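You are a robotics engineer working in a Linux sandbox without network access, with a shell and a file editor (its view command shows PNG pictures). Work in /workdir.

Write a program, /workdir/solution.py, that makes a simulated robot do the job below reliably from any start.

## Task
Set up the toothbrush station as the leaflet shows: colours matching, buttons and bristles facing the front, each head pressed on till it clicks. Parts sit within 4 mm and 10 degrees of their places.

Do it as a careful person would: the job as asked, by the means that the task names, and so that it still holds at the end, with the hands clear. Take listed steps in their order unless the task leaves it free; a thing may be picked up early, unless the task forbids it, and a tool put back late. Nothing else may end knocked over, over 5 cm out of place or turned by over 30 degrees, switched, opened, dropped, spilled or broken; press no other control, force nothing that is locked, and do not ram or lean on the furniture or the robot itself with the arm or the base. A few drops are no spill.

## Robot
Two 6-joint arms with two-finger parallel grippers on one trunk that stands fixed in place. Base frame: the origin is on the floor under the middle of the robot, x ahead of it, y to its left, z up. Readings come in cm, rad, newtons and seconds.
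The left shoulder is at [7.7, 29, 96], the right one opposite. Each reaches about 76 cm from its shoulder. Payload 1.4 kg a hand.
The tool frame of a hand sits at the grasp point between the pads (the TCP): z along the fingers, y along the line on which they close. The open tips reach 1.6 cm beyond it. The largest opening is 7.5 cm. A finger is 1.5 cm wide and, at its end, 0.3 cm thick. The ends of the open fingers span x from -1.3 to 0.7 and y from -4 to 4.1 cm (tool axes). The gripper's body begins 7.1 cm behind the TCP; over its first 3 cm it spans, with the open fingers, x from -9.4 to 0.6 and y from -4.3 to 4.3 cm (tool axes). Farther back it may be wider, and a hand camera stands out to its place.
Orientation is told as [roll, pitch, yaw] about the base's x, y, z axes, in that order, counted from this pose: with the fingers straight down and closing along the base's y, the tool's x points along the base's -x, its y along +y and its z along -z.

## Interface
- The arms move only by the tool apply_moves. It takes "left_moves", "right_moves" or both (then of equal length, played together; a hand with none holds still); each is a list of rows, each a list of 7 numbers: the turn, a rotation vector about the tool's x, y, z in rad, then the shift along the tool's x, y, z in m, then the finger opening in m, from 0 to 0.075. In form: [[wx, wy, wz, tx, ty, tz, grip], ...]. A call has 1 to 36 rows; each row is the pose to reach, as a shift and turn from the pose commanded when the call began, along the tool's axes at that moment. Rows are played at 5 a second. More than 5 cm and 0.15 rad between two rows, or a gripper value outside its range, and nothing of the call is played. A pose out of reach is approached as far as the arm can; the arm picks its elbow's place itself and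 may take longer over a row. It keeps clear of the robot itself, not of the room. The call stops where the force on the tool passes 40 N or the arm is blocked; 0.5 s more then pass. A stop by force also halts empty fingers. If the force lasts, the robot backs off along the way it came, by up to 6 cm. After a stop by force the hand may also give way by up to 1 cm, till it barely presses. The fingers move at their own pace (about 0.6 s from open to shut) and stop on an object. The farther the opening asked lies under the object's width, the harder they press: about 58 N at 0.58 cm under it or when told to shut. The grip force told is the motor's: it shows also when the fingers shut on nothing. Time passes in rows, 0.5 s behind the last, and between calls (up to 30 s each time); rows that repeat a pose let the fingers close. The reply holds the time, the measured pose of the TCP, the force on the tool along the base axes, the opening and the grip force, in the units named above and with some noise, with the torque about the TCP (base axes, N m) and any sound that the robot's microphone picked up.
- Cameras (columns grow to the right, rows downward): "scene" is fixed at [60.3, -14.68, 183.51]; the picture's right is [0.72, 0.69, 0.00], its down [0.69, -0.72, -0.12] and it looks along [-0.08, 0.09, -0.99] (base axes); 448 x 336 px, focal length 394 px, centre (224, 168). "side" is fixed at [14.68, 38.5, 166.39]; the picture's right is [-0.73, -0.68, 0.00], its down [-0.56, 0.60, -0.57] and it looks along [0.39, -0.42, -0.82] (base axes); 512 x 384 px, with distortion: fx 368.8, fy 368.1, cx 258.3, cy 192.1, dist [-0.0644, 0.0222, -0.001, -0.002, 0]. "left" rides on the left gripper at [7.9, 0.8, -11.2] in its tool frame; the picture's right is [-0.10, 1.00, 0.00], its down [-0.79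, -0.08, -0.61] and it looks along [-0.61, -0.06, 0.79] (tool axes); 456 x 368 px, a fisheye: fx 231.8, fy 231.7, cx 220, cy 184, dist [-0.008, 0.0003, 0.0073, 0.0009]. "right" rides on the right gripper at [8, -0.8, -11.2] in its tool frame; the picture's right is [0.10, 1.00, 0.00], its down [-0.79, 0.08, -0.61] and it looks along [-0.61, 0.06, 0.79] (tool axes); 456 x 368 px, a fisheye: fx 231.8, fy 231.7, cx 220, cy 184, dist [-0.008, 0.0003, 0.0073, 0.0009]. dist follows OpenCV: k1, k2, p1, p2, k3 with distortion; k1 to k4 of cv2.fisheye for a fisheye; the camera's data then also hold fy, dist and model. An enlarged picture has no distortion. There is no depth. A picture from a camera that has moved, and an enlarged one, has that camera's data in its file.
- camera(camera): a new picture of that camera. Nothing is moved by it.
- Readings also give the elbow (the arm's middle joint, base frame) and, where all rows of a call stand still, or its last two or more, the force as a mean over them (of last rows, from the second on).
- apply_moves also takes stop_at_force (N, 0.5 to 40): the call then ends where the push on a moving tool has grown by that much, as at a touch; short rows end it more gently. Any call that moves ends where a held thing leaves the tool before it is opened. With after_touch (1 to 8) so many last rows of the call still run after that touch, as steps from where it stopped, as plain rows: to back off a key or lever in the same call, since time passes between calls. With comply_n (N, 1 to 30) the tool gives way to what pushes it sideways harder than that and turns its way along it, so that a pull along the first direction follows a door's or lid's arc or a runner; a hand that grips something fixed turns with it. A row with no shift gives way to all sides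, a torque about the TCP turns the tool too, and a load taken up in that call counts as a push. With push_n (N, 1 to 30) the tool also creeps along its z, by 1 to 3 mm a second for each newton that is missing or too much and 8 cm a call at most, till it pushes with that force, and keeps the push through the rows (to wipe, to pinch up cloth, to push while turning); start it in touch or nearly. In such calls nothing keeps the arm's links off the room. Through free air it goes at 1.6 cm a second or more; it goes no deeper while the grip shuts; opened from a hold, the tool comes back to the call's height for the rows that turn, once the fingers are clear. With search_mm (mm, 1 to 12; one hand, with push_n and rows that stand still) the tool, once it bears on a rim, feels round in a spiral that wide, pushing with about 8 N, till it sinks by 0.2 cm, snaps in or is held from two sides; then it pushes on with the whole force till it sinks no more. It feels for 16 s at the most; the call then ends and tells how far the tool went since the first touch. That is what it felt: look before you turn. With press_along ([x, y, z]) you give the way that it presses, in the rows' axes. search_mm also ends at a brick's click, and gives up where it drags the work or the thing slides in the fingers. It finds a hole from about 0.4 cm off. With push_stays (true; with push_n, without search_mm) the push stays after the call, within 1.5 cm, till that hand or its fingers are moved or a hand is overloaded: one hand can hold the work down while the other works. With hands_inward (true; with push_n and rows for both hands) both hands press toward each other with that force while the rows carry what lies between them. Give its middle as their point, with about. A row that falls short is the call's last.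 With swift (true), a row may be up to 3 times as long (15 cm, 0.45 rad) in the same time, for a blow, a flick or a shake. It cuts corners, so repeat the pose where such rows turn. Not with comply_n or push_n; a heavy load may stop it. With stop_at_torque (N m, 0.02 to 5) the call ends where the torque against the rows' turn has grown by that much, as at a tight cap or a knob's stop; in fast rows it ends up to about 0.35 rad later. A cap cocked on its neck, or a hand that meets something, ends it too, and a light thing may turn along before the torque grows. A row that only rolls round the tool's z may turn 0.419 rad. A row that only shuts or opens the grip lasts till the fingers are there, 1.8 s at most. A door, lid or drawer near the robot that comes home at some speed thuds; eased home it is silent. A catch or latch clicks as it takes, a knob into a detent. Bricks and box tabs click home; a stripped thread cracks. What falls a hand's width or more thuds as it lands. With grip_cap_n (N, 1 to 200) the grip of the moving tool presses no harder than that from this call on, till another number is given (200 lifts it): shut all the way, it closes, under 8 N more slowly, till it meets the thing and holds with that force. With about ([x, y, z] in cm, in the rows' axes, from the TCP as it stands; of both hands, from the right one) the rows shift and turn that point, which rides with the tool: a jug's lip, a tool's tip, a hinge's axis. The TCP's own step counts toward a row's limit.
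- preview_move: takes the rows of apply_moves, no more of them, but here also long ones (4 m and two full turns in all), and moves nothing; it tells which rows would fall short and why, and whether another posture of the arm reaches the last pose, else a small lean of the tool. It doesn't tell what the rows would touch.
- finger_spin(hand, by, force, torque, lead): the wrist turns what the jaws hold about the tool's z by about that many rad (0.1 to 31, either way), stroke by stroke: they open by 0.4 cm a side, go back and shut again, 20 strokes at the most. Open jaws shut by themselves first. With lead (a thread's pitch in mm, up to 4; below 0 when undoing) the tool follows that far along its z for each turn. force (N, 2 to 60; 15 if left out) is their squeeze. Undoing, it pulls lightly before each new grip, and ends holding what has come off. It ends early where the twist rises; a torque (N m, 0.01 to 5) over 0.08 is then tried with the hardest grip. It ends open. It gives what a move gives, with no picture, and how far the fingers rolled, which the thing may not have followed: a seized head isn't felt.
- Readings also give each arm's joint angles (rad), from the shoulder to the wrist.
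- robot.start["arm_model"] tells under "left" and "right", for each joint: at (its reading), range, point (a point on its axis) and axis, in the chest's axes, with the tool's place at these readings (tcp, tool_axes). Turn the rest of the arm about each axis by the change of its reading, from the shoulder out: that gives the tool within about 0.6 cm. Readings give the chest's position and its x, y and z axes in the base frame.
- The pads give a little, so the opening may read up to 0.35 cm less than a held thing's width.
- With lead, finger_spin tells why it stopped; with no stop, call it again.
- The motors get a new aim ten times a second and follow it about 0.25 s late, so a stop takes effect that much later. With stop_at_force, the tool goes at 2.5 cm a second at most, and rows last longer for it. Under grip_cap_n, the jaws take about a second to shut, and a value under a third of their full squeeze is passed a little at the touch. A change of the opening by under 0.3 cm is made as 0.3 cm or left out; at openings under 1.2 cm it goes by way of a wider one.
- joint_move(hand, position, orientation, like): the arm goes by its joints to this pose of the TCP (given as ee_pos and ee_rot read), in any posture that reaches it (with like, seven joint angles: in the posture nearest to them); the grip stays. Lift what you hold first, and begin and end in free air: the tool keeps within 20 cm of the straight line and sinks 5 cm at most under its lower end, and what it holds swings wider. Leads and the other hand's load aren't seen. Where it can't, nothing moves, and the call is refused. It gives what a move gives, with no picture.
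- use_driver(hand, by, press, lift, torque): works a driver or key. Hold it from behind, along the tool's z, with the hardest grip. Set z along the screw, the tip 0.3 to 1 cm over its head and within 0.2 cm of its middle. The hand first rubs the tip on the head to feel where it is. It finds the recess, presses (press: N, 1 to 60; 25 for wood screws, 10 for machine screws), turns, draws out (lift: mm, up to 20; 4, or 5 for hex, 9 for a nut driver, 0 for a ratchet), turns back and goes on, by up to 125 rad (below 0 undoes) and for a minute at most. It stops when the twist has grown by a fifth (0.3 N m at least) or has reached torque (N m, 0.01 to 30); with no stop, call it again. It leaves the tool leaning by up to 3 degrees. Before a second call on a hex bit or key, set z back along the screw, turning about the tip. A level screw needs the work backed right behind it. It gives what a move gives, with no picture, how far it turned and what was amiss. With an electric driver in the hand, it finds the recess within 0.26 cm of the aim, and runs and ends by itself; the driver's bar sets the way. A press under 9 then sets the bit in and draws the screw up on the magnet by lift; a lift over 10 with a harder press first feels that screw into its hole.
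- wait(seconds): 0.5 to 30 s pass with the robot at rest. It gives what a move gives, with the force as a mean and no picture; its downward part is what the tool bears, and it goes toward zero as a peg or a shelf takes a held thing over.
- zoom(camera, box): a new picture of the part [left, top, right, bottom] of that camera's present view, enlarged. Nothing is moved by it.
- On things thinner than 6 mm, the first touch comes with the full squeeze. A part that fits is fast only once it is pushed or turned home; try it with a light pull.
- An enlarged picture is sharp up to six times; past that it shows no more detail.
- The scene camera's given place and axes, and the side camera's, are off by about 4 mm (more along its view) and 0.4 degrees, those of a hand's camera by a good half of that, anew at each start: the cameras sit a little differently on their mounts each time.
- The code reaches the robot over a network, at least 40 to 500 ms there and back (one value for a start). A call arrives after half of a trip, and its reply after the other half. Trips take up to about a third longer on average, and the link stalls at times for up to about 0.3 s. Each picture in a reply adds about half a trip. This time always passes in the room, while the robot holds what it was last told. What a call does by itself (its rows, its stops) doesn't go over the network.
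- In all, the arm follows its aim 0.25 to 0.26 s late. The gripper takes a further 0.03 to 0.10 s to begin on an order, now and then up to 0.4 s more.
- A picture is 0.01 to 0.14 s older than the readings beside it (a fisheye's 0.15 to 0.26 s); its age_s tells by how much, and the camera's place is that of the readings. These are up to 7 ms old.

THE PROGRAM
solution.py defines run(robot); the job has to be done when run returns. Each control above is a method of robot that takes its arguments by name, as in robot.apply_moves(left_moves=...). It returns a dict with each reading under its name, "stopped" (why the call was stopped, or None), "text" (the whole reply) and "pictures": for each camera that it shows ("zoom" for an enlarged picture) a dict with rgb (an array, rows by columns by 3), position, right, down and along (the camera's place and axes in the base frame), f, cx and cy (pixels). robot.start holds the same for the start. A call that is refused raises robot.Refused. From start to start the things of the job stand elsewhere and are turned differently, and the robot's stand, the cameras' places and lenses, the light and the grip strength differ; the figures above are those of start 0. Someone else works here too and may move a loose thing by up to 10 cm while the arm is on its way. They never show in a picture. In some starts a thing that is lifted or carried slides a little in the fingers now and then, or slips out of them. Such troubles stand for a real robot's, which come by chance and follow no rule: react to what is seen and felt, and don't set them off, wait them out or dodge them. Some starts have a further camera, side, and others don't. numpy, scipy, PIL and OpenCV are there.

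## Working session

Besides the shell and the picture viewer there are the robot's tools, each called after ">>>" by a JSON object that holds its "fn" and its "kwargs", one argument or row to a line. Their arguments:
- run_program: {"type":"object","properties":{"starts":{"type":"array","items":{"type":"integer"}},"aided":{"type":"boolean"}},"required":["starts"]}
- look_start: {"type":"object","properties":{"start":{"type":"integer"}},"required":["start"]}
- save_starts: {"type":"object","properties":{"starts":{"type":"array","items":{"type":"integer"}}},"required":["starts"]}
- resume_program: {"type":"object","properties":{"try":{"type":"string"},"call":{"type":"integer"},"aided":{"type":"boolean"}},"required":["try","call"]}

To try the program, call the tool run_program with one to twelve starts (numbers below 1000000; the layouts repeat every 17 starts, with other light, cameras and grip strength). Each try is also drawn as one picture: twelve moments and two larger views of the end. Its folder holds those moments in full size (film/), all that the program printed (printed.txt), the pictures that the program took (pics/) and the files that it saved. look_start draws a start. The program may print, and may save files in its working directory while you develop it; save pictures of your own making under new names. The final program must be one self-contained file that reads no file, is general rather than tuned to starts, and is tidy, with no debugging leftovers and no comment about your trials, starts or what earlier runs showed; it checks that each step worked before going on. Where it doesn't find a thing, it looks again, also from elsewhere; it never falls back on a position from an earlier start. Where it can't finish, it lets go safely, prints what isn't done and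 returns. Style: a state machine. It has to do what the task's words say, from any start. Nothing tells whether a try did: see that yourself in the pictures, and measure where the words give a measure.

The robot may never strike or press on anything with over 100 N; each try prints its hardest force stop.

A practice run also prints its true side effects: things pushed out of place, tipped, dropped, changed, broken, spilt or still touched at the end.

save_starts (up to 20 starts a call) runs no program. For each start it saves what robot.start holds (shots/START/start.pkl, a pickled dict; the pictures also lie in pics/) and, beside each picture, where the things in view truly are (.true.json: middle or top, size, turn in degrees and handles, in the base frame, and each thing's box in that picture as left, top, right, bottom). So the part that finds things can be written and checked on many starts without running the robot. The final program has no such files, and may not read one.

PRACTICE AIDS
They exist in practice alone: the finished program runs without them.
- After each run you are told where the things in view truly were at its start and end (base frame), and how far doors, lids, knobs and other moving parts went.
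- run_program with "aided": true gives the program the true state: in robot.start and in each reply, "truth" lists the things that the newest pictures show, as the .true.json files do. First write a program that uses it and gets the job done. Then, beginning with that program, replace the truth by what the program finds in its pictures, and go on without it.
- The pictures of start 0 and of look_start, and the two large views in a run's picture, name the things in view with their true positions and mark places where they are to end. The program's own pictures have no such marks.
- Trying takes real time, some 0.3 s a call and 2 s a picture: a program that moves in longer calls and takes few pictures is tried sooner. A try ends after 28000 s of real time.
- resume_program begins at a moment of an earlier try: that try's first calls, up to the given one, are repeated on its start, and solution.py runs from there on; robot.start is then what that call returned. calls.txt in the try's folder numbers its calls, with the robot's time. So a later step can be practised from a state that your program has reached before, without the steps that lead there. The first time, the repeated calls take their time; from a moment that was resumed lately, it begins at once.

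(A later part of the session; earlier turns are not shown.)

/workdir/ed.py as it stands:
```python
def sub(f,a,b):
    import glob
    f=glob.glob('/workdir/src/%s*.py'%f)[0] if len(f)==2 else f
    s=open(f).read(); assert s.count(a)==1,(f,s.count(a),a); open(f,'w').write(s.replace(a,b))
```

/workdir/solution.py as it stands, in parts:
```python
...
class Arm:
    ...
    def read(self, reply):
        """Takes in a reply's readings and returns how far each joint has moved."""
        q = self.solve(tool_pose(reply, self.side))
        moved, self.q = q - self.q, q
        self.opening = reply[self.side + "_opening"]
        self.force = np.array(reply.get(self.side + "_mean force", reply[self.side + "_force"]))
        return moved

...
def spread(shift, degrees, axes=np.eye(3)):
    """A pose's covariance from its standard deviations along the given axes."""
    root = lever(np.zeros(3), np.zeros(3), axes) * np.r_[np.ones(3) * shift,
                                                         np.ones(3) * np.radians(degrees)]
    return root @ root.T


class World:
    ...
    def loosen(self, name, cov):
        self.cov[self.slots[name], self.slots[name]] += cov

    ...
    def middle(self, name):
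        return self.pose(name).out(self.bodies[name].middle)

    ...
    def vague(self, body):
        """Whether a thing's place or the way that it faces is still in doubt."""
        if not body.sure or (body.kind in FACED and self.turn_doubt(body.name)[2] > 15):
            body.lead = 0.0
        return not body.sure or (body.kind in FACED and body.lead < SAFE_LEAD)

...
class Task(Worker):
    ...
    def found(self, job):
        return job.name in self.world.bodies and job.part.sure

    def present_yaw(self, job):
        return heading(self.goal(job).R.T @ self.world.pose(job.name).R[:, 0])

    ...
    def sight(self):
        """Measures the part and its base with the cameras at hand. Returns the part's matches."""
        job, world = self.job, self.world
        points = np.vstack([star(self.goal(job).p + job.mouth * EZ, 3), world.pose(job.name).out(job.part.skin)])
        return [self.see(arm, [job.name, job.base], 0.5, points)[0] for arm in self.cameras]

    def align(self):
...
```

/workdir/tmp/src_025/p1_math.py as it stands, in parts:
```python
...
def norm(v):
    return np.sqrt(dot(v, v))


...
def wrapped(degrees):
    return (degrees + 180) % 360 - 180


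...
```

```bash
cd /workdir; grep -v "^      off" runs/025_start42/log.txt | awk '/== SEARCH #265/{f=1} f' | awk '/== STAGE #350/{exit} {print}' | cut -c1-210 | sed -E 's/ (station|board|tH|pH):[0-9.]+\/[0-9]+\/[0-9]+//g' | grep -v "^  #.*n1 \|^v07[1-8]" | head -90
```

```text
== SEARCH #265 yH cpu98 real504
  #266 t461 l n13 d12.35 g3.80  [45.02 36.31 91.35] F [-2.4 -0.1 -1.3] op 3.83 0.0   
v068 #268 l f542 hand 0.08 0.03 *yH:0.96/1/191 yH d[-1.  -3.3  0.2] T[-2  1 -1] yaw 91/0 tilt 90/90
    yH True [42.93 39.29 75.32] [ 1. -0. -0.] [-0.    0.19 -0.98]
== PLAN #268  cpu100 real509
   plan yH left h7.6 p80 y-10 None
== FETCH #268 yH cpu101 real510
  #269 t469 l n12 d11.81 g3.80  [44.12 39.99 80.22] F [-2.1 -1.1  0.5] op 3.83 0.0   
v069 #271 l f384 hand 0.00 0.00 *yH:0.02/1/191 yH d[0. 0. 0.] T[-51 -14  -1] yaw 91/158 tilt 90/90
!!!! SETBACK the yellow handle is not where it was
== RECOVER #271 yH cpu102 real514
  #272 t473 l n4 d0.00 g3.80  [44.14 39.95 80.2 ] F [-1.2 -1.1 -0.1] op 3.83 0.1   
  #273 t475 l n9 d4.88 g3.80  [44.72 39.79 84.7 ] F [-0.5 -0.1 -0.2] op 3.83 0.1   
  #274 t477 r n4 d0.00 g7.50  [ 28.46 -43.06 105.12] F [ 0.4 -0.4  0.4] op 7.51 0.2   
== SEARCH #274 yH cpu102 real517
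  #275 t480 l n10 d7.36 g3.80  [45.54 36.35 91.2 ] F [ 2.1  1.  -0.4] op 3.83 0.0   
v070 #277 l f647 hand 0.00 0.00 *yH:0.00/1/213 yH d[0. 0. 0.] T[-51 -14  -1] yaw 91/158 tilt 90/90
  #278 t488 l n16 d22.45 g3.80  [ 28.65  42.97 105.07] F [0.3 0.6 1.1] op 3.83 0.1   
  #279 t493 r n22 d59.29 g7.50  [ 28.43  16.08 105.56] F [-1.3 -2.1 -1.1] op 7.51 0.2   
  #283 t498 r n9 d22.16 g7.50  [35.96 27.81 88.44] F [-0.4  0.8  0.7] op 7.51 0.0   
  #287 t507 r n28 d73.28 g7.50  [ 28.54 -43.16 105.1 ] F [1.3 0.  1. ] op 7.51 0.0   
  #288 t510 l n13 d16.42 g3.80  [39.88 41.87 93.38] F [-1.9 -0.7 -0.3] op 3.83 0.0   
  #292 t516 l n12 d6.43 g3.80  [36.97 36.21 92.48] F [1.7 1.6 0.7] op 3.83 0.1   
    yH False [46.06 41.45 75.71] [-0.93  0.37  0.  ] [0.2  0.5  0.84]
== SEARCH #295 yH cpu109 real553
  #296 t522 l n9 d9.14 g3.80  [45.77 39.32 91.87] F [-3.4 -0.5 -0.4] op 3.83 0.1   
v079 #298 l f525 hand 0.19 0.12 *yH:0.91/3/125 yH d[17.  -4.4 -1. ] T[-2  3  2] yaw -109/158 tilt 92/90
  #299 t532 l n22 d2.90 g3.80  [48.36 40.62 92.17] F [-2.9 -1.  -0.6] op 3.83 0.0   
v080 #301 l f599 hand 0.01 0.01 *yH:0.99/1/140 yH d[ 1.4 -2.9  0.1] T[-1  0  2] yaw 43/158 tilt 92/90
  #302 t538 l n17 d23.89 g3.80  [ 28.23  42.87 104.99] F [0.8 0.2 0.8] op 3.83 0.1   
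  #303 t545 r n27 d70.55 g7.50  [38.2  25.59 92.55] F [-1.9 -3.6  0.4] op 7.51 0.0   
v081 #305 r f713 hand 0.07 0.05 *yH:0.89/2/106 yH d[ 0.3  0.2 -0.8] T[-1  0  1] yaw 67/158 tilt 91/90
    yH True [47.86 40.77 75.54] [ 0.93 -0.37 -0.01] [0.16 0.37 0.92]
== PLAN #305  cpu115 real571
   plan yH left h7.6 p80 y-150 None
== FETCH #305 yH cpu117 real574
  #306 t556 r n27 d70.81 g7.50  [ 28.35 -43.19 105.2 ] F [ 0.6 -0.6 -0.4] op 7.51 0.0   
  #307 t559 l n14 d32.53 g3.80  [49.4  40.73 80.49] F [-1.5 -0.2  0.9] op 3.83 0.0   
v082 #309 l f382 hand 0.01 0.02 *yH:0.99/1/142 yH d[ 0.2  0.7 -0. ] T[0 1 1] yaw -110/158 tilt 91/90
  #310 t564 l n4 d1.14 g3.80  [48.77 40.81 79.4 ] F [ 0.4 -0.1  1.2] op 3.83 0.1   
  #311 t566 l n6 d3.46 g3.80 {'stop_at_force': 18} [48.34 41.43 76.11] F [-2.9  0.2  0.3] op 3.83 0.1   
v083 #313 l f328 hand 0.00 0.00 *yH:1.00/3/140 yH d[0. 0. 0.] T[0 1 1] yaw -110/158 tilt 91/90
  #314 t569 l n2 d0.59 g3.80  [48.03 41.43 76.21] F [2.1 0.2 0.8] op 3.83 0.0   
  #315 t570 l n2 d0.67 g3.80  [48.34 41.52 76.16] F [-2.4 -0.3  0.7] op 3.83 0.0   
  #316 t571 l n2 d0.32 g3.80  [48.32 41.48 76.15] F [ 2.1 -0.4  0. ] op 3.83 0.2   
  #317 t573 l n2 d0.00 g0.00 {'grip_cap_n': 35} [48.32 41.46 76.15] F [ 0.3 -0.7 -0.1] op 2.52 30.8   
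  #318 t575 l n7 d3.37 g0.00  [48.15 41.27 79.04] F [ 0.9  0.  -2.4] op 2.52 30.3   
v084 #320 l f352 hand 0.00 0.00 *yH:0.99/0/100 yH d[-0.4  0.2 -0.1] T[-1  0  2] yaw -111/158 tilt 91/90
   held [ 0.76 -0.2   7.75] planned [0.65 0.38 7.63] [ -0.03  -0.83 -45.15]
== CARRY #320 yH cpu120 real593
  #321 t586 l n25 d44.84 g0.00  [55.89 -1.75 88.15] F [-1.9  2.2  0.2] op 2.52 31.1   
  #322 t590 r n17 d47.47 g7.50  [ 62.47 -14.48  90.05] F [-3.4  0.2  0. ] op 7.51 0.1   
== ALIGN #322 yH cpu122 real604
v085 #324 l f306 hand 0.29 0.24 *station:0.89/3/113 *yH:0.96/0/89 yH d[ 0.9 -2.6 -1.3] T[0 0 0] yaw 174/-151 tilt 1/1
v086 #325 r f497 hand 0.14 0.09 *station:1.00/1/121 *yH:0.92/1/48 yH d[0.2 0.1 0.9] T[0 0 2] yaw -92/-151 tilt 2/1
   misfit [0.3  3.12 2.3 ] [-0.18  3.03 31.16] doubt 2.51  True
== CARRY #325 yH cpu125 real611
  #326 t596 l n3 d0.26 g0.00  [56.07 -1.92 88.35] F [-2.2  2.7 -0.4] op 2.52 30.6   
  #327 t597 r n3 d0.55 g7.50  [ 62.48 -14.46  90.07] F [4.1 0.5 0.3] op 7.51 0.0   
== ALIGN #327 yH cpu125 real614
v087 #329 l f303 hand 0.09 0.17 *station:0.91/3/113 *yH:0.97/1/87 yH d[-0.2 -1.  -0.6] T[ 0 -1  0] yaw -133/-150 tilt 1/1
v088 #330 r f499 hand 0.14 0.13 *station:1.00/3/121 *yH:0.98/2/47 yH d[-0.2 -0.1 -1.9] T[ 0 -1 -2] yaw -120/-150 tilt 2/1
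   misfit [0.23 3.07 2.36] [ 1.67  1.51 30.74] doubt 2.39  True
== CARRY #330 yH cpu128 real620
  #331 t603 l n5 d0.43 g0.00  [56.44 -2.26 88.52] F [-1.4  2.5 -1.9] op 2.52 30.2   
  #332 t605 r n5 d2.78 g7.50  [ 64.23 -15.15  88.43] F [-1.1 -0.4  0.8] op 7.51 0.1   
== ALIGN #332 yH cpu128 real623
v089 #334 l f304 hand 0.19 0.23 *station:0.99/3/101 *yH:0.98/1/86 yH d[2.3 0.4 2.3] T[ 0 -1  0] yaw -151/-140 tilt 4/4
v090 #335 r f519 hand 0.06 0.08 *station:0.88/1/155 *yH:1.00/0/54 yH d[-0.1 -0.1 -0.2] T[ 0 -1  0] yaw -61/-140 tilt 4/4
   misfit [0.57 3.47 3.58] [ 3.78 -4.3  34.66] doubt 1.89  True
== CARRY #335 yH cpu131 real629
  #336 t611 l n5 d0.44 g0.00  [55.8  -1.78 88.24] F [ 2.8 -2.4 -1.9] op 2.52 30.3   
  #337 t613 r n5 d2.69 g7.50  [ 62.74 -14.26  90.34] F [ 4.3 -0.5  1.3] op 7.51 0.0   
== ALIGN #337 yH cpu131 real632
v091 #339 l f307 hand 0.22 0.19 *station:0.91/3/119 *yH:0.94/0/88 yH d[ 0.4 -0.8 -2.1] T[ 0 -1  0] yaw -114/-149 tilt 0/0
v092 #340 r f503 hand 0.18 0.11 *station:0.97/2/118 *yH:0.96/1/50 yH d[-0.1  0.   1.4] T[ 0 -1  2] yaw -113/-149 tilt 1/0
   misfit [0.42 3.04 1.43] [-1.18  4.03 30.43] doubt 2.39  True
== CARRY #340 yH cpu134 real638
  #341 t619 l n3 d0.31 g0.00  [56.06 -2.01 88.57] F [-2.7  2.9 -1.2] op 2.52 31.0   
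  #342 t620 r n3 d0.78 g7.50  [ 62.48 -14.38  90.54] F [-0.9 -0.6 -0.1] op 7.51 0.1   
== ALIGN #342 yH cpu134 real641
v093 #344 l f304 hand 0.18 0.12 *station:0.93/3/105 *yH:0.96/1/85 yH d[1.  0.1 0.1] T[ 0 -1  1] yaw -154/-146 tilt 1/2
v094 #345 r f504 hand 0.08 0.10 *station:0.99/2/128 *yH:0.94/0/50 yH d[0.  0.  0.2] T[0 0 1] yaw -62/-146 tilt 1/2
   misfit [0.18 3.52 0.97] [ 1.61 -0.66 35.23] doubt 2.38  True
== CARRY #345 yH cpu136 real648
  #346 t626 l n3 d0.20 g0.00  [55.99 -2.1  88.37] F [-2.3  2.6 -0.3] op 2.52 31.2   
  #347 t627 r n3 d0.50 g7.50  [ 62.47 -14.39  90.41] F [ 0.8  0.1 -1. ] op 7.51 0.0   
== ALIGN #347 yH cpu136 real650
v095 #349 l f306 hand 0.09 0.08 *station:0.93/2/109 *yH:0.97/0/88 yH d[0.3 0.2 0.6] T[0 0 0] yaw 166/-145 tilt 1/1
v096 #350 r f506 hand 0.02 0.05 *station:1.00/1/122 *yH:1.00/2/40 yH d[-0.4 -0.2 -2.4] T[ 0 -1 -3] yaw -180/-145 tilt 3/1
```

```bash
cd /workdir; cat src/p5_world.py
```

```text
# --------------------------------------------------------------------- world

SAFE_LEAD = 25


class Body:
    """A rigid thing, placed relative to a parent: the table, a hand or another thing."""

    def __init__(self, name, kind, shape, colour=None):
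        self.name, self.kind, self.shape, self.colour = name, kind, shape, colour
        self.middle = LENGTH.get(kind, 0) / 2 * EZ
        self.parent, self.local, self.sure = None, Pose(), False
        self.marks, self.lead = marks_of(kind, colour), 0.0
        self.solids = [part for part in shape if part.solid]
        self.skin = np.vstack([np.zeros((0, 3))] + [part.skin() for part in self.solids])

    def bounds(self, pose):
        corners = pose.out(np.vstack([part.corners for part in self.solids]))
        return corners.min(0), corners.max(0)

    def flip(self):
        return Pose(2 * self.middle, turn(np.pi * EX))

    def lookalikes(self):
        """Changes of its pose that leave its outline much the same."""
        spins = [Pose(R=yawed(a)) for a in (range(0, 360, 45) if self.kind in FACED else [0])]
        either_way = self.loose and not self.sure and self.kind in FACED + ("beaker",)
        return spins + [self.flip() @ spin for spin in spins if either_way]

    @property
    def loose(self):
        return self.parent == "table"

    def nudge(self, twist):
        about = Pose(self.middle)
        self.local = (self.local @ about).nudged(twist) @ about.inverse()


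def spread(shift, degrees, axes=np.eye(3)):
    """A pose's covariance from its standard deviations along the given axes."""
    root = lever(np.zeros(3), np.zeros(3), axes) * np.r_[np.ones(3) * shift,
                                                         np.ones(3) * np.radians(degrees)]
    return root @ root.T


class World:
    """One Kalman filter over both arms' errors and the poses of all things."""

    def __init__(self, arms):
        self.arms, self.bodies, self.slots = arms, {}, {}
        self.cov = np.zeros((0, 0))
        self.rng = np.random.default_rng(0)
        for side in arms:
            self.reset(side, np.diag(ARM_SPREAD ** 2))

    def reset(self, name, cov):
        if name not in self.slots:
            self.slots[name] = slice(len(self.cov), len(self.cov) + len(cov))
            self.cov = np.pad(self.cov, (0, len(cov)))
        slot = self.slots[name]
        self.cov[slot] = self.cov[:, slot] = 0
        self.cov[slot, slot] = cov

    def loosen(self, name, cov):
        self.cov[self.slots[name], self.slots[name]] += cov

    def put(self, body, parent, local, cov):
        body.parent, body.local = parent, local
        self.bodies[body.name] = body
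        self.reset(body.name, cov)

    def hand_over(self, name, parent):
        """Ties a thing to another parent, where it is and with all that is known about it."""
        body, point = self.bodies[name], self.middle(name)
        A = lever(point, point, self.pose(parent).R).T @ (self.rates(name, point) - self.rates(parent, point))
        body.parent, body.local = parent, self.pose(parent).inverse() @ self.pose(name)
        slot, shared = self.slots[name], A @ self.cov
        self.cov[slot], self.cov[:, slot] = shared, shared.T
        self.cov[slot, slot] = shared @ A.T

    def forget(self, name):
        for child in [body for body in self.bodies.values() if body.parent == name]:
            self.forget(child.name)
        self.bodies.pop(name, None)

    def arm_moved(self, arm, moved):
        keep = np.ones(len(ARM_SPREAD))
        keep[PLAY] = np.exp(-np.maximum(abs(moved) - 0.001, 0) / 0.004)
        keep[REST] = np.exp(-(norm(moved) / 1.0) ** 1.5)
        slot = self.slots[arm.side]
        arm.errors *= keep
        self.cov[slot] *= keep[:, None]
        self.cov[:, slot] *= keep
        self.cov[slot, slot] += np.diag((1 - keep ** 2) * ARM_SPREAD ** 2)

    def pose(self, name):
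        if name is None:
            return Pose()
        if name in self.arms:
            return self.arms[name].hand()
        return self.pose(self.bodies[name].parent) @ self.bodies[name].local

    def middle(self, name):
        return self.pose(name).out(self.bodies[name].middle)

    def eye(self, arm):
        return arm.hand() @ arm.eye_in_hand()

    def carried(self, name):
        return name in self.arms or (name is not None and self.carried(self.bodies[name].parent))

    def parts(self):
        return [body for body in self.bodies.values() if body.kind in LENGTH]

    def rates(self, name, point):
        """How a thing's twist about a point changes with the state."""
        if name in self.arms:
            found = np.zeros((6, len(self.cov)))
            found[:, self.slots[name]] = lever(self.pose(name).p, point) @ self.arms[name].hand_rates()
            return found
        if name is None:
            return np.zeros((6, len(self.cov)))
        parent = self.bodies[name].parent
        found = self.rates(parent, point)
        found[:, self.slots[name]] += lever(self.middle(name), point, self.pose(parent).R)
        return found

    def seen_rates(self, name, arm):
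        """How a thing's twist about its middle, as a hand's camera sees it, changes with the state."""
        point = self.middle(name)
        found = self.rates(name, point) - self.rates(arm.side, point)
        found[:, self.slots[arm.side]][:, MOUNT] -= lever(self.eye(arm).p, point, arm.hand().R)
        return found

    def doubt(self, name, other, point):
        """The largest standard deviation (cm) of a point of one thing relative to another."""
        A = (self.rates(name, point) - self.rates(other, point))[:3]
        return float(np.sqrt(np.linalg.eigvalsh(A @ self.cov @ A.T)[-1]))

    def turn_doubt(self, name):
        """The standard deviations (degrees) of a thing's turn about its own axes."""
        A = self.pose(name).R.T @ self.rates(name, self.middle(name))[3:]
        return np.degrees(np.sqrt(np.diag(A @ self.cov @ A.T)))

    def apply(self, step):
        for side, arm in self.arms.items():
            arm.errors += step[self.slots[side]]
        for name, body in self.bodies.items():
            body.nudge(step[self.slots[name]])

    def update(self, model, information, pull, floor=0.0):
        """An iterated Kalman step. model() gives the offset from the measurement and its rates;
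        the measurement's cost is offset.information.offset / 2 - pull.offset."""
        total = np.zeros(len(self.cov))
        for _ in range(4):
            offset, A = model()
            PA = self.cov @ A.T
            blend = np.linalg.inv(np.eye(len(A)) + information @ (A @ PA + floor))
            step = PA @ blend @ (pull - information @ (offset - A @ total)) - total
            self.apply(step)
            total += step
            if abs(A @ step).max() < 0.02:
                break
        self.cov -= PA @ blend @ information @ PA.T
        self.cov = (self.cov + self.cov.T) / 2

    def visible_edges(self, picture, body, pose):
        """The edges of a thing at this pose that nothing known hides, and how many it has in all."""
        eye = picture.eye.p
        own_eye = pose.into(eye)
        step = np.clip(6 * norm(own_eye - body.middle) / picture.f, 0.12, 1.0)
        parts = []
        for part in body.shape:
            edges = part.edges(own_eye, step)
            for other in body.shape if part.solid else ():
                if other.solid and len(edges):
                    edges = edges[~other.hides(edges.place, own_eye, -0.04)]
            parts.append(edges)
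        edges = Edges.join(parts).placed(pose)
        whole = len(edges)
        edges = edges[picture.shows(edges.place)]
        arms = [] if body.kind == "fingers" else None
        return edges[~self.hidden(edges.place, eye, [body.name], arms)], whole

    def marking(self, picture, body, pose):
        """How many more of a thing's marks look right than wrong with the thing at this pose."""
        eye, marks = picture.eye.p, body.marks
        weight = dot(marks.outward, unit(pose.into(eye) - marks.place))
        marks, weight = marks[weight > 0.3], weight[weight > 0.3]
        if not len(marks):
            return 0.0
        points = pose.out(marks.place)
        weight *= picture.shows(points) & ~self.hidden(points, eye, [body.name])
        for part in body.solids:
            weight *= ~part.hides(marks.place, pose.into(eye), -0.04)
        pixels = picture.project(points)[:, None]
        return sum((2 * picture.sample(picture.match(look), pixels)[:, 0] - 1) @ (weight * (marks.colour == look))
                   for look in set(marks.colour))

    def hidden(self, points, eye, but, arms=None):
        """Which points lie behind an arm or a known thing, as the eye sees them."""
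        hidden = np.zeros(len(points), bool)
        if not len(points):
            return hidden
        for arm in self.arms.values() if arms is None else arms:
            hidden |= arm.hides(points, eye)
        way = unit(points - eye)
        for other in self.bodies.values():
            if other.name not in but and other.kind != "leaflet":
                pose = self.pose(other.name)
                for part in other.solids:
                    if norm(square_to(pose.out(part.centre) - eye, way)).min() < part.size + 0.1:
                        hidden |= part.hides(pose.into(points), pose.into(eye), 0.1)
        return hidden

    def search(self, picture, edges, middle, prior):
        """The twist, within the prior, that best lays the edges over their colours."""
        edges = edges[self.rng.permutation(len(edges))[:120]]
        at, normal, _ = picture.across(edges)
        J = np.stack([(picture.project(edges.place + 1e-3 * (e[:3] + cross(e[3:], edges.place - middle)))
                       - at) / 1e-3 for e in np.eye(6)], 2)
        root = np.linalg.cholesky(prior + 1e-12 * np.eye(6))
        J = np.float32(J @ root)
        mean, shape = np.zeros(6), 1.3 * np.eye(6)
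        radius = norm(at - at.mean(0)).mean()
        for _ in range(7):
            scatter = np.sqrt(((np.einsum("nd,ndk->nk", normal, J) @ shape) ** 2).sum(1).mean())
            if scatter < 1.2:
                break
            blur = np.clip(0.25 * scatter, 1.0, max(0.2 * radius, 2.0))
            tried = mean + self.rng.normal(size=(900, 6)) @ shape.T
            where = at + (np.float32(tried) @ J.reshape(-1, 6).T).reshape(len(tried), -1, 2)
            score = 0.5 * ramp(picture.edge_distance(where, normal), 2 * blur + 0.5, 0).sum(1)
            score -= 0.002 * len(edges) * (tried ** 2).sum(1)
            for colour in set(edges.colour) - {"any"}:
                image, k = cv2.GaussianBlur(picture.match(colour), (0, 0), blur), edges.colour == colour
                gap = (blur + 1) * normal[k]
                score += (picture.sample(image, where[:, k] - gap)
                          - picture.sample(image, where[:, k] + gap)).sum(1)
            best = tried[np.argsort(-score)[:30]]
            mean = best[:10].mean(0)
            shape = np.linalg.cholesky(1.4 * np.cov(best.T) + 1e-6 * np.eye(6))
        return root @ mean

    def match(self, picture, body, pose, prior):
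        """Fits a thing's edges to a picture, beginning at a pose with a prior covariance."""
        about = Pose(body.middle)
        first = now = pose @ about
        edges, whole = self.visible_edges(picture, body, pose)
        if len(edges) < 12:
            return Match()
        variances, axes = np.linalg.eigh(prior[3:, 3:])
        shrink = np.eye(6)
        shrink[3:, 3:] = axes * np.minimum(1, 0.4 / np.sqrt(variances)) @ axes.T
        prior = shrink @ prior @ shrink.T
        now = now.nudged(self.search(picture, edges, now.p, prior))
        stiffness = np.zeros((7, 7))
        stiffness[:6, :6], stiffness[6, 6] = np.linalg.inv(prior + 1e-12 * np.eye(6)), 1 / 0.3 ** 2
        for reach in (6, 4, 3, 2):
            edges, whole = self.visible_edges(picture, body, now @ about.inverse())
            if len(edges) < 12:
                return Match()
            offset, sharp, fits, blended, rate = picture.find_edges(edges, reach)
            J = np.c_[rate, cross(edges.place - now.p, rate), np.ones(len(rate))]
            noise = np.hypot(0.5, 0.02 * norm(rate))
            drift, x = np.r_[first.to(now), 0], np.zeros(7)
            for gate in (3 * reach, 1.5 * reach, reach, 0.7 * reach):
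                miss = offset - J @ x
                weight = np.maximum(1 - (miss / (gate * np.maximum(noise, 1))) ** 2, 0) ** 2
                weight *= sharp * (0.2 + 0.8 * fits)
                JW = J.T * weight / noise ** 2 * min(1, 60 / len(edges))
                x = np.linalg.solve(JW @ J + stiffness, JW @ offset - stiffness @ drift)
            now = now.nudged(x[:6])
        information, pull = JW @ J, JW @ (offset - J[:, :6] @ x[:6])
        grow = information[:6, 6] / (information[6, 6] + stiffness[6, 6])
        good = (sharp * fits > 0.3) & (abs(offset - J @ x) < 2 * noise)
        drift = first.to(now)
        return Match(now, information[:6, :6] - np.outer(grow, information[6, :6]), pull[:6] - grow * pull[6],
                     edges, good, blended, whole, np.sqrt(drift @ stiffness[:6, :6] @ drift),
                     self.marking(picture, body, now @ about.inverse()))

    def floor(self, arm, name):
        """The covariance that is left when a thing has been seen well."""
        way = self.middle(name) - self.eye(arm).p
        floor = spread(0.008 + 0.0003 * norm(way), 0.3 if self.bodies[name].kind in LENGTH else 0.06)
        floor[:3, :3] += (0.008 if self.bodies[name].kind == "ring" else 0.002) ** 2 * np.outer(way, way)
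        return floor

    def measure(self, picture, arm, name, jump=None):
        """Refines a known thing from a picture; the match tells whether it was there. If it fits
        badly, it is also sought as far off as jump, a covariance in its parent's axes, allows."""
        body, pose, picture.eye = self.bodies[name], self.pose(name), self.eye(arm)
        A = self.seen_rates(name, arm)
        prior = A @ self.cov @ A.T + self.floor(arm, name)
        found, vague = self.match(picture, body, pose, prior), self.vague(body)
        if jump is None and vague and body.kind in LENGTH:
            return found
        if jump is not None and (found.quality < 0.85 or vague):
            axes = lever(pose.p, pose.p, self.pose(body.parent).R)
            changes = [Pose(), Pose()] + (body.lookalikes() if vague else [Pose()])
            matches = [found] + [self.match(picture, body, pose @ change, prior + axes @ jump @ axes.T)
                                 for change in changes[1:]]
            best = self.choose(body, matches, 1 if vague else 4 + 0.25 * found.count)
            if best:
                found, body.local = matches[best], body.local @ changes[best]
                self.loosen(name, jump)
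        if found.ok:
            self.absorb(picture, arm, name, found)
        return found

    def vague(self, body):
        """Whether a thing's place or the way that it faces is still in doubt."""
        if not body.sure or (body.kind in FACED and self.turn_doubt(body.name)[2] > 15):
            body.lead = 0.0
        return not body.sure or (body.kind in FACED and body.lead < SAFE_LEAD)

    def choose(self, body, matches, margin):
        """The index of the match to go by: the first, unless another is better by the margin. The
        lead that a facing has over its rivals adds up from picture to picture."""
        def alike(a, b):
            return norm(turn_of(a.R.T @ b.R)) < 0.7
        pose = self.pose(body.name)
        scores = {k: match.merit + body.lead * alike(match.middle, pose) for k, match in enumerate(matches) if match.ok}
        best = max(scores, key=lambda k: scores[k] - margin * (k > 0), default=0)
        if best not in scores or (best and matches[best].merit < matches[0].merit + margin):
            return 0
        if len(matches) > 3:
            body.lead = scores[best] - max([score for k, score in scores.items()
                                            if not alike(matches[k].middle, matches[best].middle)], default=0)
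        return best

    def absorb(self, picture, arm, name, found):
        seen, about = picture.eye.inverse() @ found.middle, Pose(self.bodies[name].middle)

        def model():
            return (self.eye(arm) @ seen).to(self.pose(name) @ about), self.seen_rates(name, arm)
        self.update(model, found.information, found.pull, self.floor(arm, name))
        picture.eye = self.eye(arm)


class Match:
    """How a thing's edges fitted a picture. Edges that blend with their background are excused."""

    def __init__(self, middle=None, information=None, pull=None, edges=(), good=(), blended=(),
                 whole=1, surprise=0.0, marking=0.0):
        self.middle, self.information, self.pull = middle, information, pull
        fitted, self.count = int(np.sum(good)), int(np.sum(np.logical_or(good, np.logical_not(blended))))
        self.quality, self.merit = fitted / max(self.count, 1), 2 * fitted - self.count + 2 * marking
        self.ok = fitted >= 12 and self.quality >= 0.58 and surprise < 7
        self.clear = self.ok and fitted >= max(24, 0.55 * len(edges)) and self.quality >= 0.68
        self.absent = self.count >= max(25, 0.3 * whole) and self.quality < 0.35
```

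```bash
cd /workdir; python3 - <<'EOF'
from ed import sub
sub('p5','''            if best:
                found, body.local = matches[best], body.local @ changes[best]
                self.loosen(name, jump)
''','''            if best:
                only_spun = body.sure and found.quality >= 0.85 and norm(
                    found.middle.p - matches[best].middle.p) < 0.3
                found, body.local = matches[best], body.local @ changes[best]
                self.loosen(name, spread(0.03, [0.3, 0.3, 12], body.local.R) if only_spun else jump)
''')
sub('pa','''            matches = self.sight()
            after = self.holding''','''            facing, matches = self.present_yaw(job), self.sight()
            spun = wrapped(self.present_yaw(job) - facing)
            if job.kind == "handle" and abs(spun) > 10 and (self.misses > 1 or self.world.vague(job.part)):
                self.yaw += spun
            after = self.holding''')
sub('pa','''    def align(self):
''','''    def align(self):
        """Brings the part over its seat as the cameras see it. A handle whose button does not show
        goes in as it is held, and is turned later."""
''')
EOF
grep -n "def wrapped" -A3 src/p1_math.py; python3 build.py dev.py xdrop.py; python3 -c "import ast;ast.parse(open('solution.py').read())"
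```

```text
48:def wrapped(degrees):
49-    return (degrees + 180) % 360 - 180
50-
51-
```

>>> {"fn": "run_program", "kwargs": {
  "starts": [0,1,3,5,7,8,10,11],
  "aided": true
}}

```text
start 0: the program ran to its end; ended at 646 s after 330 calls; force stops 0; side effects: brush handle pink on the floor; picture: runs/026_start0/film.png
truly, at the start (base frame, cm): toothbrush handle middle [53.0, 26.4, 77.0], turned -90.0 degrees; name ring middle [47.0, -19.5, 76.5], turned -90.0 degrees; toothbrush handle middle [53.0, 20.2, 77.0], turned -90.0 degrees; name ring middle [59.0, -19.5, 76.5], turned -90.0 degrees; toothbrush handle middle [53.0, 32.6, 77.0], turned -90.0 degrees; name ring middle [53.0, -19.5, 76.5], turned -90.0 degrees; sand timer middle [64.8, -32.9, 78.3], turned -176.0 degrees; rinsing beaker middle [49.3, -31.9, 79.6], turned -19.0 degrees; brush head middle [58.8, -26.0, 78.9], turned -80.0 degrees; brush head middle [52.8, -26.0, 78.9], turned -98.0 degrees; brush head middle [46.8, -26.0, 78.9], turned -86.0 degrees; toothbrush station middle [52.0, -1.0, 76.7], turned -90.0 degrees; toothbrush board middle [53.0, -1.0, 75.4], turned -90.0 degrees
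truly, at the end (base frame, cm): toothbrush handle middle [52.9, 26.4, 77.0], turned -90.0 degrees; name ring middle [47.0, -19.5, 76.5], turned -90.0 degrees; toothbrush handle middle [41.0, 60.3, 8.0], turned 43.0 degrees; name ring middle [59.0, -19.5, 76.5], turned -90.0 degrees; toothbrush handle middle [52.9, 32.4, 77.0], turned -90.0 degrees; name ring middle [53.0, -19.5, 76.5], turned -90.0 degrees; sand timer middle [64.8, -32.9, 78.3], turned -176.0 degrees; rinsing beaker middle [49.3, -31.9, 79.6], turned -19.0 degrees; brush head middle [58.8, -26.0, 78.9], turned -80.0 degrees; brush head middle [52.8, -26.0, 78.9], turned -98.0 degrees; brush head middle [46.8, -26.0, 78.9], turned -86.0 degrees; bathroom door middle [5.0, 66.9, 99.9], turned to 0.0 degrees (shut 0.0, open 100.0)
truly, parts that move: bathroom door turns from 0 (shut) to 100 (open) degrees: 0 at the start, 0 to 0 on the way, 0 at the end
Setback: injected: the held thing left the tool
Setback: injected: the held thing left the tool
Not done: teal handle, pink handle, yellow handle, ring for the teal handle, ring for the pink handle, ring for the yellow handle, head for the teal handle, head for the pink handle, head for the yellow handle, timer, beaker

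start 1: the program ran to its end; ended at 2061 s after 1244 calls; force stops 0; side effects: none; picture: runs/026_start1/film.png
truly, at the start (base frame, cm): toothbrush handle middle [48.0, 36.4, 77.0], turned -90.0 degrees; name ring middle [42.0, -9.5, 76.5], turned -90.0 degrees; toothbrush handle middle [48.0, 30.2, 77.0], turned -90.0 degrees; name ring middle [54.0, -9.5, 76.5], turned -90.0 degrees; toothbrush handle middle [48.0, 42.6, 77.0], turned -90.0 degrees; name ring middle [48.0, -9.5, 76.5], turned -90.0 degrees; sand timer middle [35.4, -26.5, 78.3], turned 125.0 degrees; rinsing beaker middle [65.9, -30.4, 76.7], turned 87.0 degrees; brush head middle [53.8, -16.0, 78.9], turned -80.0 degrees; brush head middle [47.8, -16.0, 78.9], turned -98.0 degrees; brush head middle [41.8, -16.0, 78.9], turned -86.0 degrees; toothbrush station middle [47.0, 9.0, 76.7], turned -90.0 degrees; toothbrush board middle [48.0, 9.0, 75.4], turned -90.0 degrees
truly, at the end (base frame, cm): toothbrush handle middle [47.6, 19.5, 84.3], turned -91.0 degrees; name ring middle [47.5, 19.5, 90.1], turned -130.0 degrees; toothbrush handle middle [47.7, 14.3, 84.3], turned -90.0 degrees; name ring middle [47.6, 14.3, 90.1], turned -133.0 degrees; toothbrush handle middle [47.6, 9.1, 84.3], turned -90.0 degrees; name ring middle [47.6, 9.1, 90.1], turned 55.0 degrees; sand timer middle [47.6, 4.6, 80.5], turned -78.0 degrees; rinsing beaker middle [47.6, -1.1, 80.6], turned -166.0 degrees; brush head middle [47.4, 9.1, 94.2], turned -88.0 degrees; brush head middle [47.5, 14.3, 94.2], turned -89.0 degrees; brush head middle [47.4, 19.5, 94.2], turned -91.0 degrees
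Setback: injected: the held thing left the tool
Setback: injected: the held thing left the tool
Setback: injected: the held thing left the tool
Setback: injected: the held thing left the tool
Setback: injected: the held thing left the tool
Setback: injected: the held thing left the tool
Setback: injected: the held thing left the tool
Setback: stopped in row 10 (right hand): the held thing left the tool; the commanded pose is now the measured one
The station is set up.

start 3: the program ran to its end; ended at 1605 s after 792 calls; force stops 0; side effects: none; picture: runs/026_start3/film.png
truly, at the start (base frame, cm): toothbrush handle middle [43.0, 41.4, 77.0], turned -90.0 degrees; name ring middle [37.0, -4.5, 76.5], turned -90.0 degrees; toothbrush handle middle [43.0, 35.2, 77.0], turned -90.0 degrees; name ring middle [49.0, -4.5, 76.5], turned -90.0 degrees; toothbrush handle middle [43.0, 47.6, 77.0], turned -90.0 degrees; name ring middle [43.0, -4.5, 76.5], turned -90.0 degrees; sand timer middle [45.8, -17.1, 79.5], turned 89.0 degrees; rinsing beaker middle [29.4, -19.1, 78.4], turned -91.0 degrees; brush head middle [48.8, -11.0, 78.9], turned -80.0 degrees; brush head middle [42.8, -11.0, 78.9], turned -98.0 degrees; brush head middle [36.8, -11.0, 78.9], turned -86.0 degrees; toothbrush station middle [42.0, 14.0, 76.7], turned -90.0 degrees; toothbrush board middle [43.0, 14.0, 75.4], turned -90.0 degrees; toothbrush leaflet middle [73.0, 17.8, 87.3], turned -89.0 degrees
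truly, at the end (base frame, cm): toothbrush handle middle [42.6, 24.6, 84.3], turned -89.0 degrees; name ring middle [42.7, 24.6, 90.1], turned 2.0 degrees; toothbrush handle middle [42.7, 19.3, 84.3], turned -91.0 degrees; name ring middle [44.1, 17.2, 78.6], turned -100.0 degrees; toothbrush handle middle [42.7, 14.2, 84.3], turned -91.0 degrees; name ring middle [42.7, 14.2, 90.1], turned -43.0 degrees; sand timer middle [45.8, -17.1, 79.5], turned 89.0 degrees; rinsing beaker middle [29.4, -19.1, 78.4], turned -91.0 degrees; brush head middle [48.8, -11.0, 78.9], turned -80.0 degrees; brush head middle [42.8, -11.0, 78.9], turned -98.0 degrees; brush head middle [36.8, -11.0, 78.9], turned -86.0 degrees; toothbrush station middle [42.0, 14.0, 76.7], turned -90.0 degrees; toothbrush board middle [43.0, 14.0, 75.4], turned -90.0 degrees
Setback: injected: the held thing left the tool
Setback: injected: the held thing left the tool
Setback: the right arm did not get where it was sent
Setback: injected: the held thing left the tool
Setback: a move was out of the left arm's reach
Setback: injected: the held thing left the tool
Not done: ring for the pink handle, head for the teal handle, head for the pink handle, head for the yellow handle, timer, beaker

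start 5: the program ran to its end; ended at 995 s after 448 calls; force stops 0; side effects: none; picture: runs/026_start5/film.png
truly, at the start (base frame, cm): toothbrush handle middle [43.0, 36.4, 77.0], turned -90.0 degrees; name ring middle [37.0, -9.5, 76.5], turned -90.0 degrees; toothbrush handle middle [43.0, 30.2, 77.0], turned -90.0 degrees; name ring middle [49.0, -9.5, 76.5], turned -90.0 degrees; toothbrush handle middle [43.0, 42.6, 77.0], turned -90.0 degrees; name ring middle [43.0, -9.5, 76.5], turned -90.0 degrees; sand timer middle [29.3, -24.0, 78.3], turned 11.0 degrees; rinsing beaker middle [36.8, -23.9, 79.6], turned 150.0 degrees; brush head middle [48.8, -16.0, 78.9], turned -80.0 degrees; brush head middle [42.8, -16.0, 78.9], turned -98.0 degrees; brush head middle [36.8, -16.0, 78.9], turned -86.0 degrees; toothbrush station middle [42.0, 9.0, 76.7], turned -90.0 degrees; toothbrush board middle [43.0, 9.0, 75.4], turned -90.0 degrees; toothbrush leaflet middle [69.9, 21.3, 87.3], turned -80.0 degrees
truly, at the end (base frame, cm): toothbrush handle middle [42.6, 19.4, 84.3], turned -91.0 degrees; name ring middle [37.0, -9.5, 76.5], turned -90.0 degrees; toothbrush handle middle [43.0, 24.5, 76.5], turned 92.0 degrees; name ring middle [48.9, -9.5, 76.5], turned -91.0 degrees; toothbrush handle middle [42.7, 9.1, 84.3], turned -90.0 degrees; name ring middle [43.0, -9.5, 76.5], turned -89.0 degrees; sand timer middle [29.3, -24.0, 78.3], turned 11.0 degrees; rinsing beaker middle [36.8, -23.9, 79.6], turned 150.0 degrees; brush head middle [48.8, -16.0, 78.9], turned -80.0 degrees; brush head middle [42.8, -16.0, 78.9], turned -98.0 degrees; brush head middle [36.8, -16.0, 78.9], turned -86.0 degrees; toothbrush station middle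 [42.0, 9.0, 76.7], turned -90.0 degrees
Setback: injected: the held thing left the tool
Setback: injected: the held thing left the tool
Setback: injected: the held thing left the tool
Not done: pink handle, ring for the teal handle, ring for the pink handle, ring for the yellow handle, head for the teal handle, head for the pink handle, head for the yellow handle, timer, beaker

start 7: the program ran to its end; ended at 2162 s after 1031 calls; force stops 0; side effects: none; picture: runs/026_start7/film.png
truly, at the start (base frame, cm): toothbrush handle middle [48.0, 26.4, 77.0], turned -90.0 degrees; name ring middle [42.0, -19.5, 76.5], turned -90.0 degrees; toothbrush handle middle [48.0, 20.2, 77.0], turned -90.0 degrees; name ring middle [54.0, -19.5, 76.5], turned -90.0 degrees; toothbrush handle middle [48.0, 32.6, 77.0], turned -90.0 degrees; name ring middle [48.0, -19.5, 76.5], turned -90.0 degrees; sand timer middle [34.2, -31.4, 78.3], turned -40.0 degrees; rinsing beaker middle [66.8, -29.3, 76.7], turned -84.0 degrees; brush head middle [53.8, -26.0, 78.9], turned -80.0 degrees; brush head middle [47.8, -26.0, 78.9], turned -98.0 degrees; brush head middle [41.8, -26.0, 78.9], turned -86.0 degrees; bathroom door middle [0.0, 66.9, 99.9], turned to 0.0 degrees (shut 0.0, open 100.0)
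truly, at the end (base frame, cm): toothbrush handle middle [47.6, 9.5, 84.3], turned -92.0 degrees; name ring middle [47.6, 9.5, 90.1], turned -27.0 degrees; toothbrush handle middle [47.7, 4.3, 84.3], turned -96.0 degrees; name ring middle [47.6, 4.3, 90.1], turned -20.0 degrees; toothbrush handle middle [47.7, -0.9, 84.3], turned -91.0 degrees; name ring middle [47.6, -0.9, 90.1], turned -33.0 degrees; sand timer middle [22.1, 4.7, 5.6], turned -22.0 degrees; rinsing beaker middle [66.8, -29.3, 76.7], turned -84.0 degrees; brush head middle [47.4, -0.9, 94.2], turned -90.0 degrees; brush head middle [47.5, 4.2, 94.2], turned -80.0 degrees; brush head middle [47.4, 9.5, 94.2], turned -85.0 degrees; bathroom door middle [0.0, 66.9, 99.9], turned to 0.0 degrees (shut 0.0, open 100.0)
truly, parts that move: bathroom door turns from 0 (shut) to 100 (open) degrees: 0 at the start, 0 to 0 on the way, 0 at the end
Setback: injected: the held thing left the tool
Setback: injected: the held thing left the tool
Setback: injected: the held thing left the tool
Setback: injected: the held thing left the tool
Setback: stopped in row 7 (right hand): the held thing left the tool; the commanded pose is now the measured one
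Not done: timer, beaker

start 8: the program ran to its end; ended at 2855 s after 1457 calls; force stops 0; side effects: none; picture: runs/026_start8/film.png
truly, at the start (base frame, cm): toothbrush handle middle [58.0, 26.4, 77.0], turned -90.0 degrees; name ring middle [52.0, -19.5, 76.5], turned -90.0 degrees; toothbrush handle middle [58.0, 20.2, 77.0], turned -90.0 degrees; name ring middle [64.0, -19.5, 76.5], turned -90.0 degrees; toothbrush handle middle [58.0, 32.6, 77.0], turned -90.0 degrees; name ring middle [58.0, -19.5, 76.5], turned -90.0 degrees; sand timer middle [44.5, -29.0, 78.3], turned 19.0 degrees; rinsing beaker middle [65.6, -34.2, 79.6], turned 5.0 degrees; brush head middle [63.8, -26.0, 78.9], turned -80.0 degrees; brush head middle [57.8, -26.0, 78.9], turned -98.0 degrees; brush head middle [51.8, -26.0, 78.9], turned -86.0 degrees; toothbrush station middle [57.0, -1.0, 76.7], turned -90.0 degrees; toothbrush board middle [58.0, -1.0, 75.4], turned -90.0 degrees
truly, at the end (base frame, cm): toothbrush handle middle [57.7, 9.5, 84.3], turned -90.0 degrees; name ring middle [57.7, 9.6, 90.1], turned -29.0 degrees; toothbrush handle middle [57.5, 4.3, 84.3], turned -90.0 degrees; name ring middle [57.5, 4.2, 90.1], turned -63.0 degrees; toothbrush handle middle [57.7, -0.9, 84.3], turned -92.0 degrees; name ring middle [57.7, -0.9, 90.1], turned -103.0 degrees; sand timer middle [44.5, -29.0, 78.3], turned 19.0 degrees; rinsing beaker middle [65.6, -34.2, 79.6], turned 5.0 degrees; brush head middle [57.4, -0.9, 94.2], turned -96.0 degrees; brush head middle [63.8, 6.3, 75.9], turned -139.0 degrees; brush head middle [57.5, 9.5, 94.2], turned -87.0 degrees; bathroom door middle [10.0, 66.9, 99.9], turned to 0.0 degrees (shut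 0.0, open 100.0)
truly, parts that move: bathroom door turns from 0 (shut) to 100 (open) degrees: 0 at the start, 0 to 0 on the way, 0 at the end
Setback: injected: the held thing left the tool
Setback: injected: the held thing left the tool
Setback: injected: the held thing left the tool
Setback: injected: the held thing left the tool
Setback: injected: the held thing left the tool
Setback: injected: the held thing left the tool
Setback: injected: the held thing left the tool
Not done: head for the pink handle, timer, beaker

start 10: the program ran to its end; ended at 789 s after 336 calls; force stops 0; side effects: none; picture: runs/026_start10/film.png
truly, at the start (base frame, cm): toothbrush handle middle [48.0, 31.4, 77.0], turned -90.0 degrees; name ring middle [42.0, -14.5, 76.5], turned -90.0 degrees; toothbrush handle middle [48.0, 25.2, 77.0], turned -90.0 degrees; name ring middle [54.0, -14.5, 76.5], turned -90.0 degrees; toothbrush handle middle [48.0, 37.6, 77.0], turned -90.0 degrees; name ring middle [48.0, -14.5, 76.5], turned -90.0 degrees; sand timer middle [51.1, -26.0, 79.5], turned 61.0 degrees; rinsing beaker middle [33.7, -16.7, 78.4], turned 9.0 degrees; brush head middle [53.8, -21.0, 78.9], turned -80.0 degrees; brush head middle [47.8, -21.0, 78.9], turned -98.0 degrees; brush head middle [41.8, -21.0, 78.9], turned -86.0 degrees; toothbrush station middle [47.0, 4.0, 76.7], turned -90.0 degrees; toothbrush board middle [48.0, 4.0, 75.4], turned -90.0 degrees
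truly, at the end (base frame, cm): toothbrush handle middle [47.7, 14.5, 84.3], turned -91.0 degrees; name ring middle [42.0, -14.5, 76.5], turned -90.0 degrees; toothbrush handle middle [47.2, 20.6, 76.5], turned 91.0 degrees; name ring middle [54.0, -14.5, 76.5], turned -90.0 degrees; toothbrush handle middle [47.7, 4.1, 84.3], turned -91.0 degrees; name ring middle [48.0, -14.5, 76.5], turned -90.0 degrees; sand timer middle [51.1, -26.0, 79.5], turned 61.0 degrees; rinsing beaker middle [33.7, -16.7, 78.4], turned 9.0 degrees; brush head middle [53.8, -21.0, 78.9], turned -80.0 degrees; brush head middle [47.8, -21.0, 78.9], turned -98.0 degrees; brush head middle [41.8, -21.0, 78.9], turned -86.0 degrees; bathroom door middle [0.0, 71.9, 99.9], turned to 0.0 degrees (shut 0.0, open 100.0)
truly, parts that move: bathroom door turns from 0 (shut) to 100 (open) degrees: 0 at the start, 0 to 0 on the way, 0 at the end
Setback: injected: the held thing left the tool
Not done: pink handle, ring for the teal handle, ring for the pink handle, ring for the yellow handle, head for the teal handle, head for the pink handle, head for the yellow handle, timer, beaker

start 11: the program ran to its end; ended at 927 s after 531 calls; force stops 0; side effects: none; picture: runs/026_start11/film.png
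truly, at the start (base frame, cm): toothbrush handle middle [53.0, 41.4, 77.0], turned -90.0 degrees; name ring middle [47.0, -4.5, 76.5], turned -90.0 degrees; toothbrush handle middle [53.0, 35.2, 77.0], turned -90.0 degrees; name ring middle [59.0, -4.5, 76.5], turned -90.0 degrees; toothbrush handle middle [53.0, 47.6, 77.0], turned -90.0 degrees; name ring middle [53.0, -4.5, 76.5], turned -90.0 degrees; sand timer middle [38.7, -8.3, 75.1], turned -90.0 degrees; rinsing beaker middle [51.4, -16.6, 79.6], turned -103.0 degrees; brush head middle [58.8, -11.0, 78.9], turned -80.0 degrees; brush head middle [52.8, -11.0, 78.9], turned -98.0 degrees; brush head middle [46.8, -11.0, 78.9], turned -86.0 degrees; toothbrush station middle [52.0, 14.0, 76.7], turned -90.0 degrees; toothbrush board middle [53.0, 14.0, 75.4], turned -90.0 degrees
truly, at the end (base frame, cm): toothbrush handle middle [52.6, 24.4, 84.3], turned -91.0 degrees; name ring middle [47.0, -4.5, 76.5], turned -90.0 degrees; toothbrush handle middle [52.6, 19.2, 84.3], turned -91.0 degrees; name ring middle [59.0, -4.5, 76.5], turned -90.0 degrees; toothbrush handle middle [71.2, 37.4, 75.3], turned -10.0 degrees; name ring middle [53.0, -4.5, 76.5], turned -90.0 degrees; sand timer middle [38.7, -8.3, 75.1], turned -90.0 degrees; rinsing beaker middle [51.4, -16.6, 79.6], turned -103.0 degrees; brush head middle [58.8, -11.0, 78.9], turned -80.0 degrees; brush head middle [52.8, -11.0, 78.9], turned -98.0 degrees; brush head middle [46.8, -11.0, 78.9], turned -86.0 degrees
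truly, parts that move: bathroom door turns from 0 (shut) to 100 (open) degrees: 0 at the start, 0 to 0 on the way, 0 at the end
Setback: injected: the held thing left the tool
Setback: stopped in row 7 (left hand): the held thing left the tool; the commanded pose is now the measured one
Setback: injected: the held thing left the tool
Setback: injected: the held thing left the tool
Setback: injected: the held thing left the tool
Setback: injected: the held thing left the tool
Not done: yellow handle, ring for the teal handle, ring for the pink handle, ring for the yellow handle, head for the teal handle, head for the pink handle, head for the yellow handle, timer, beaker
```

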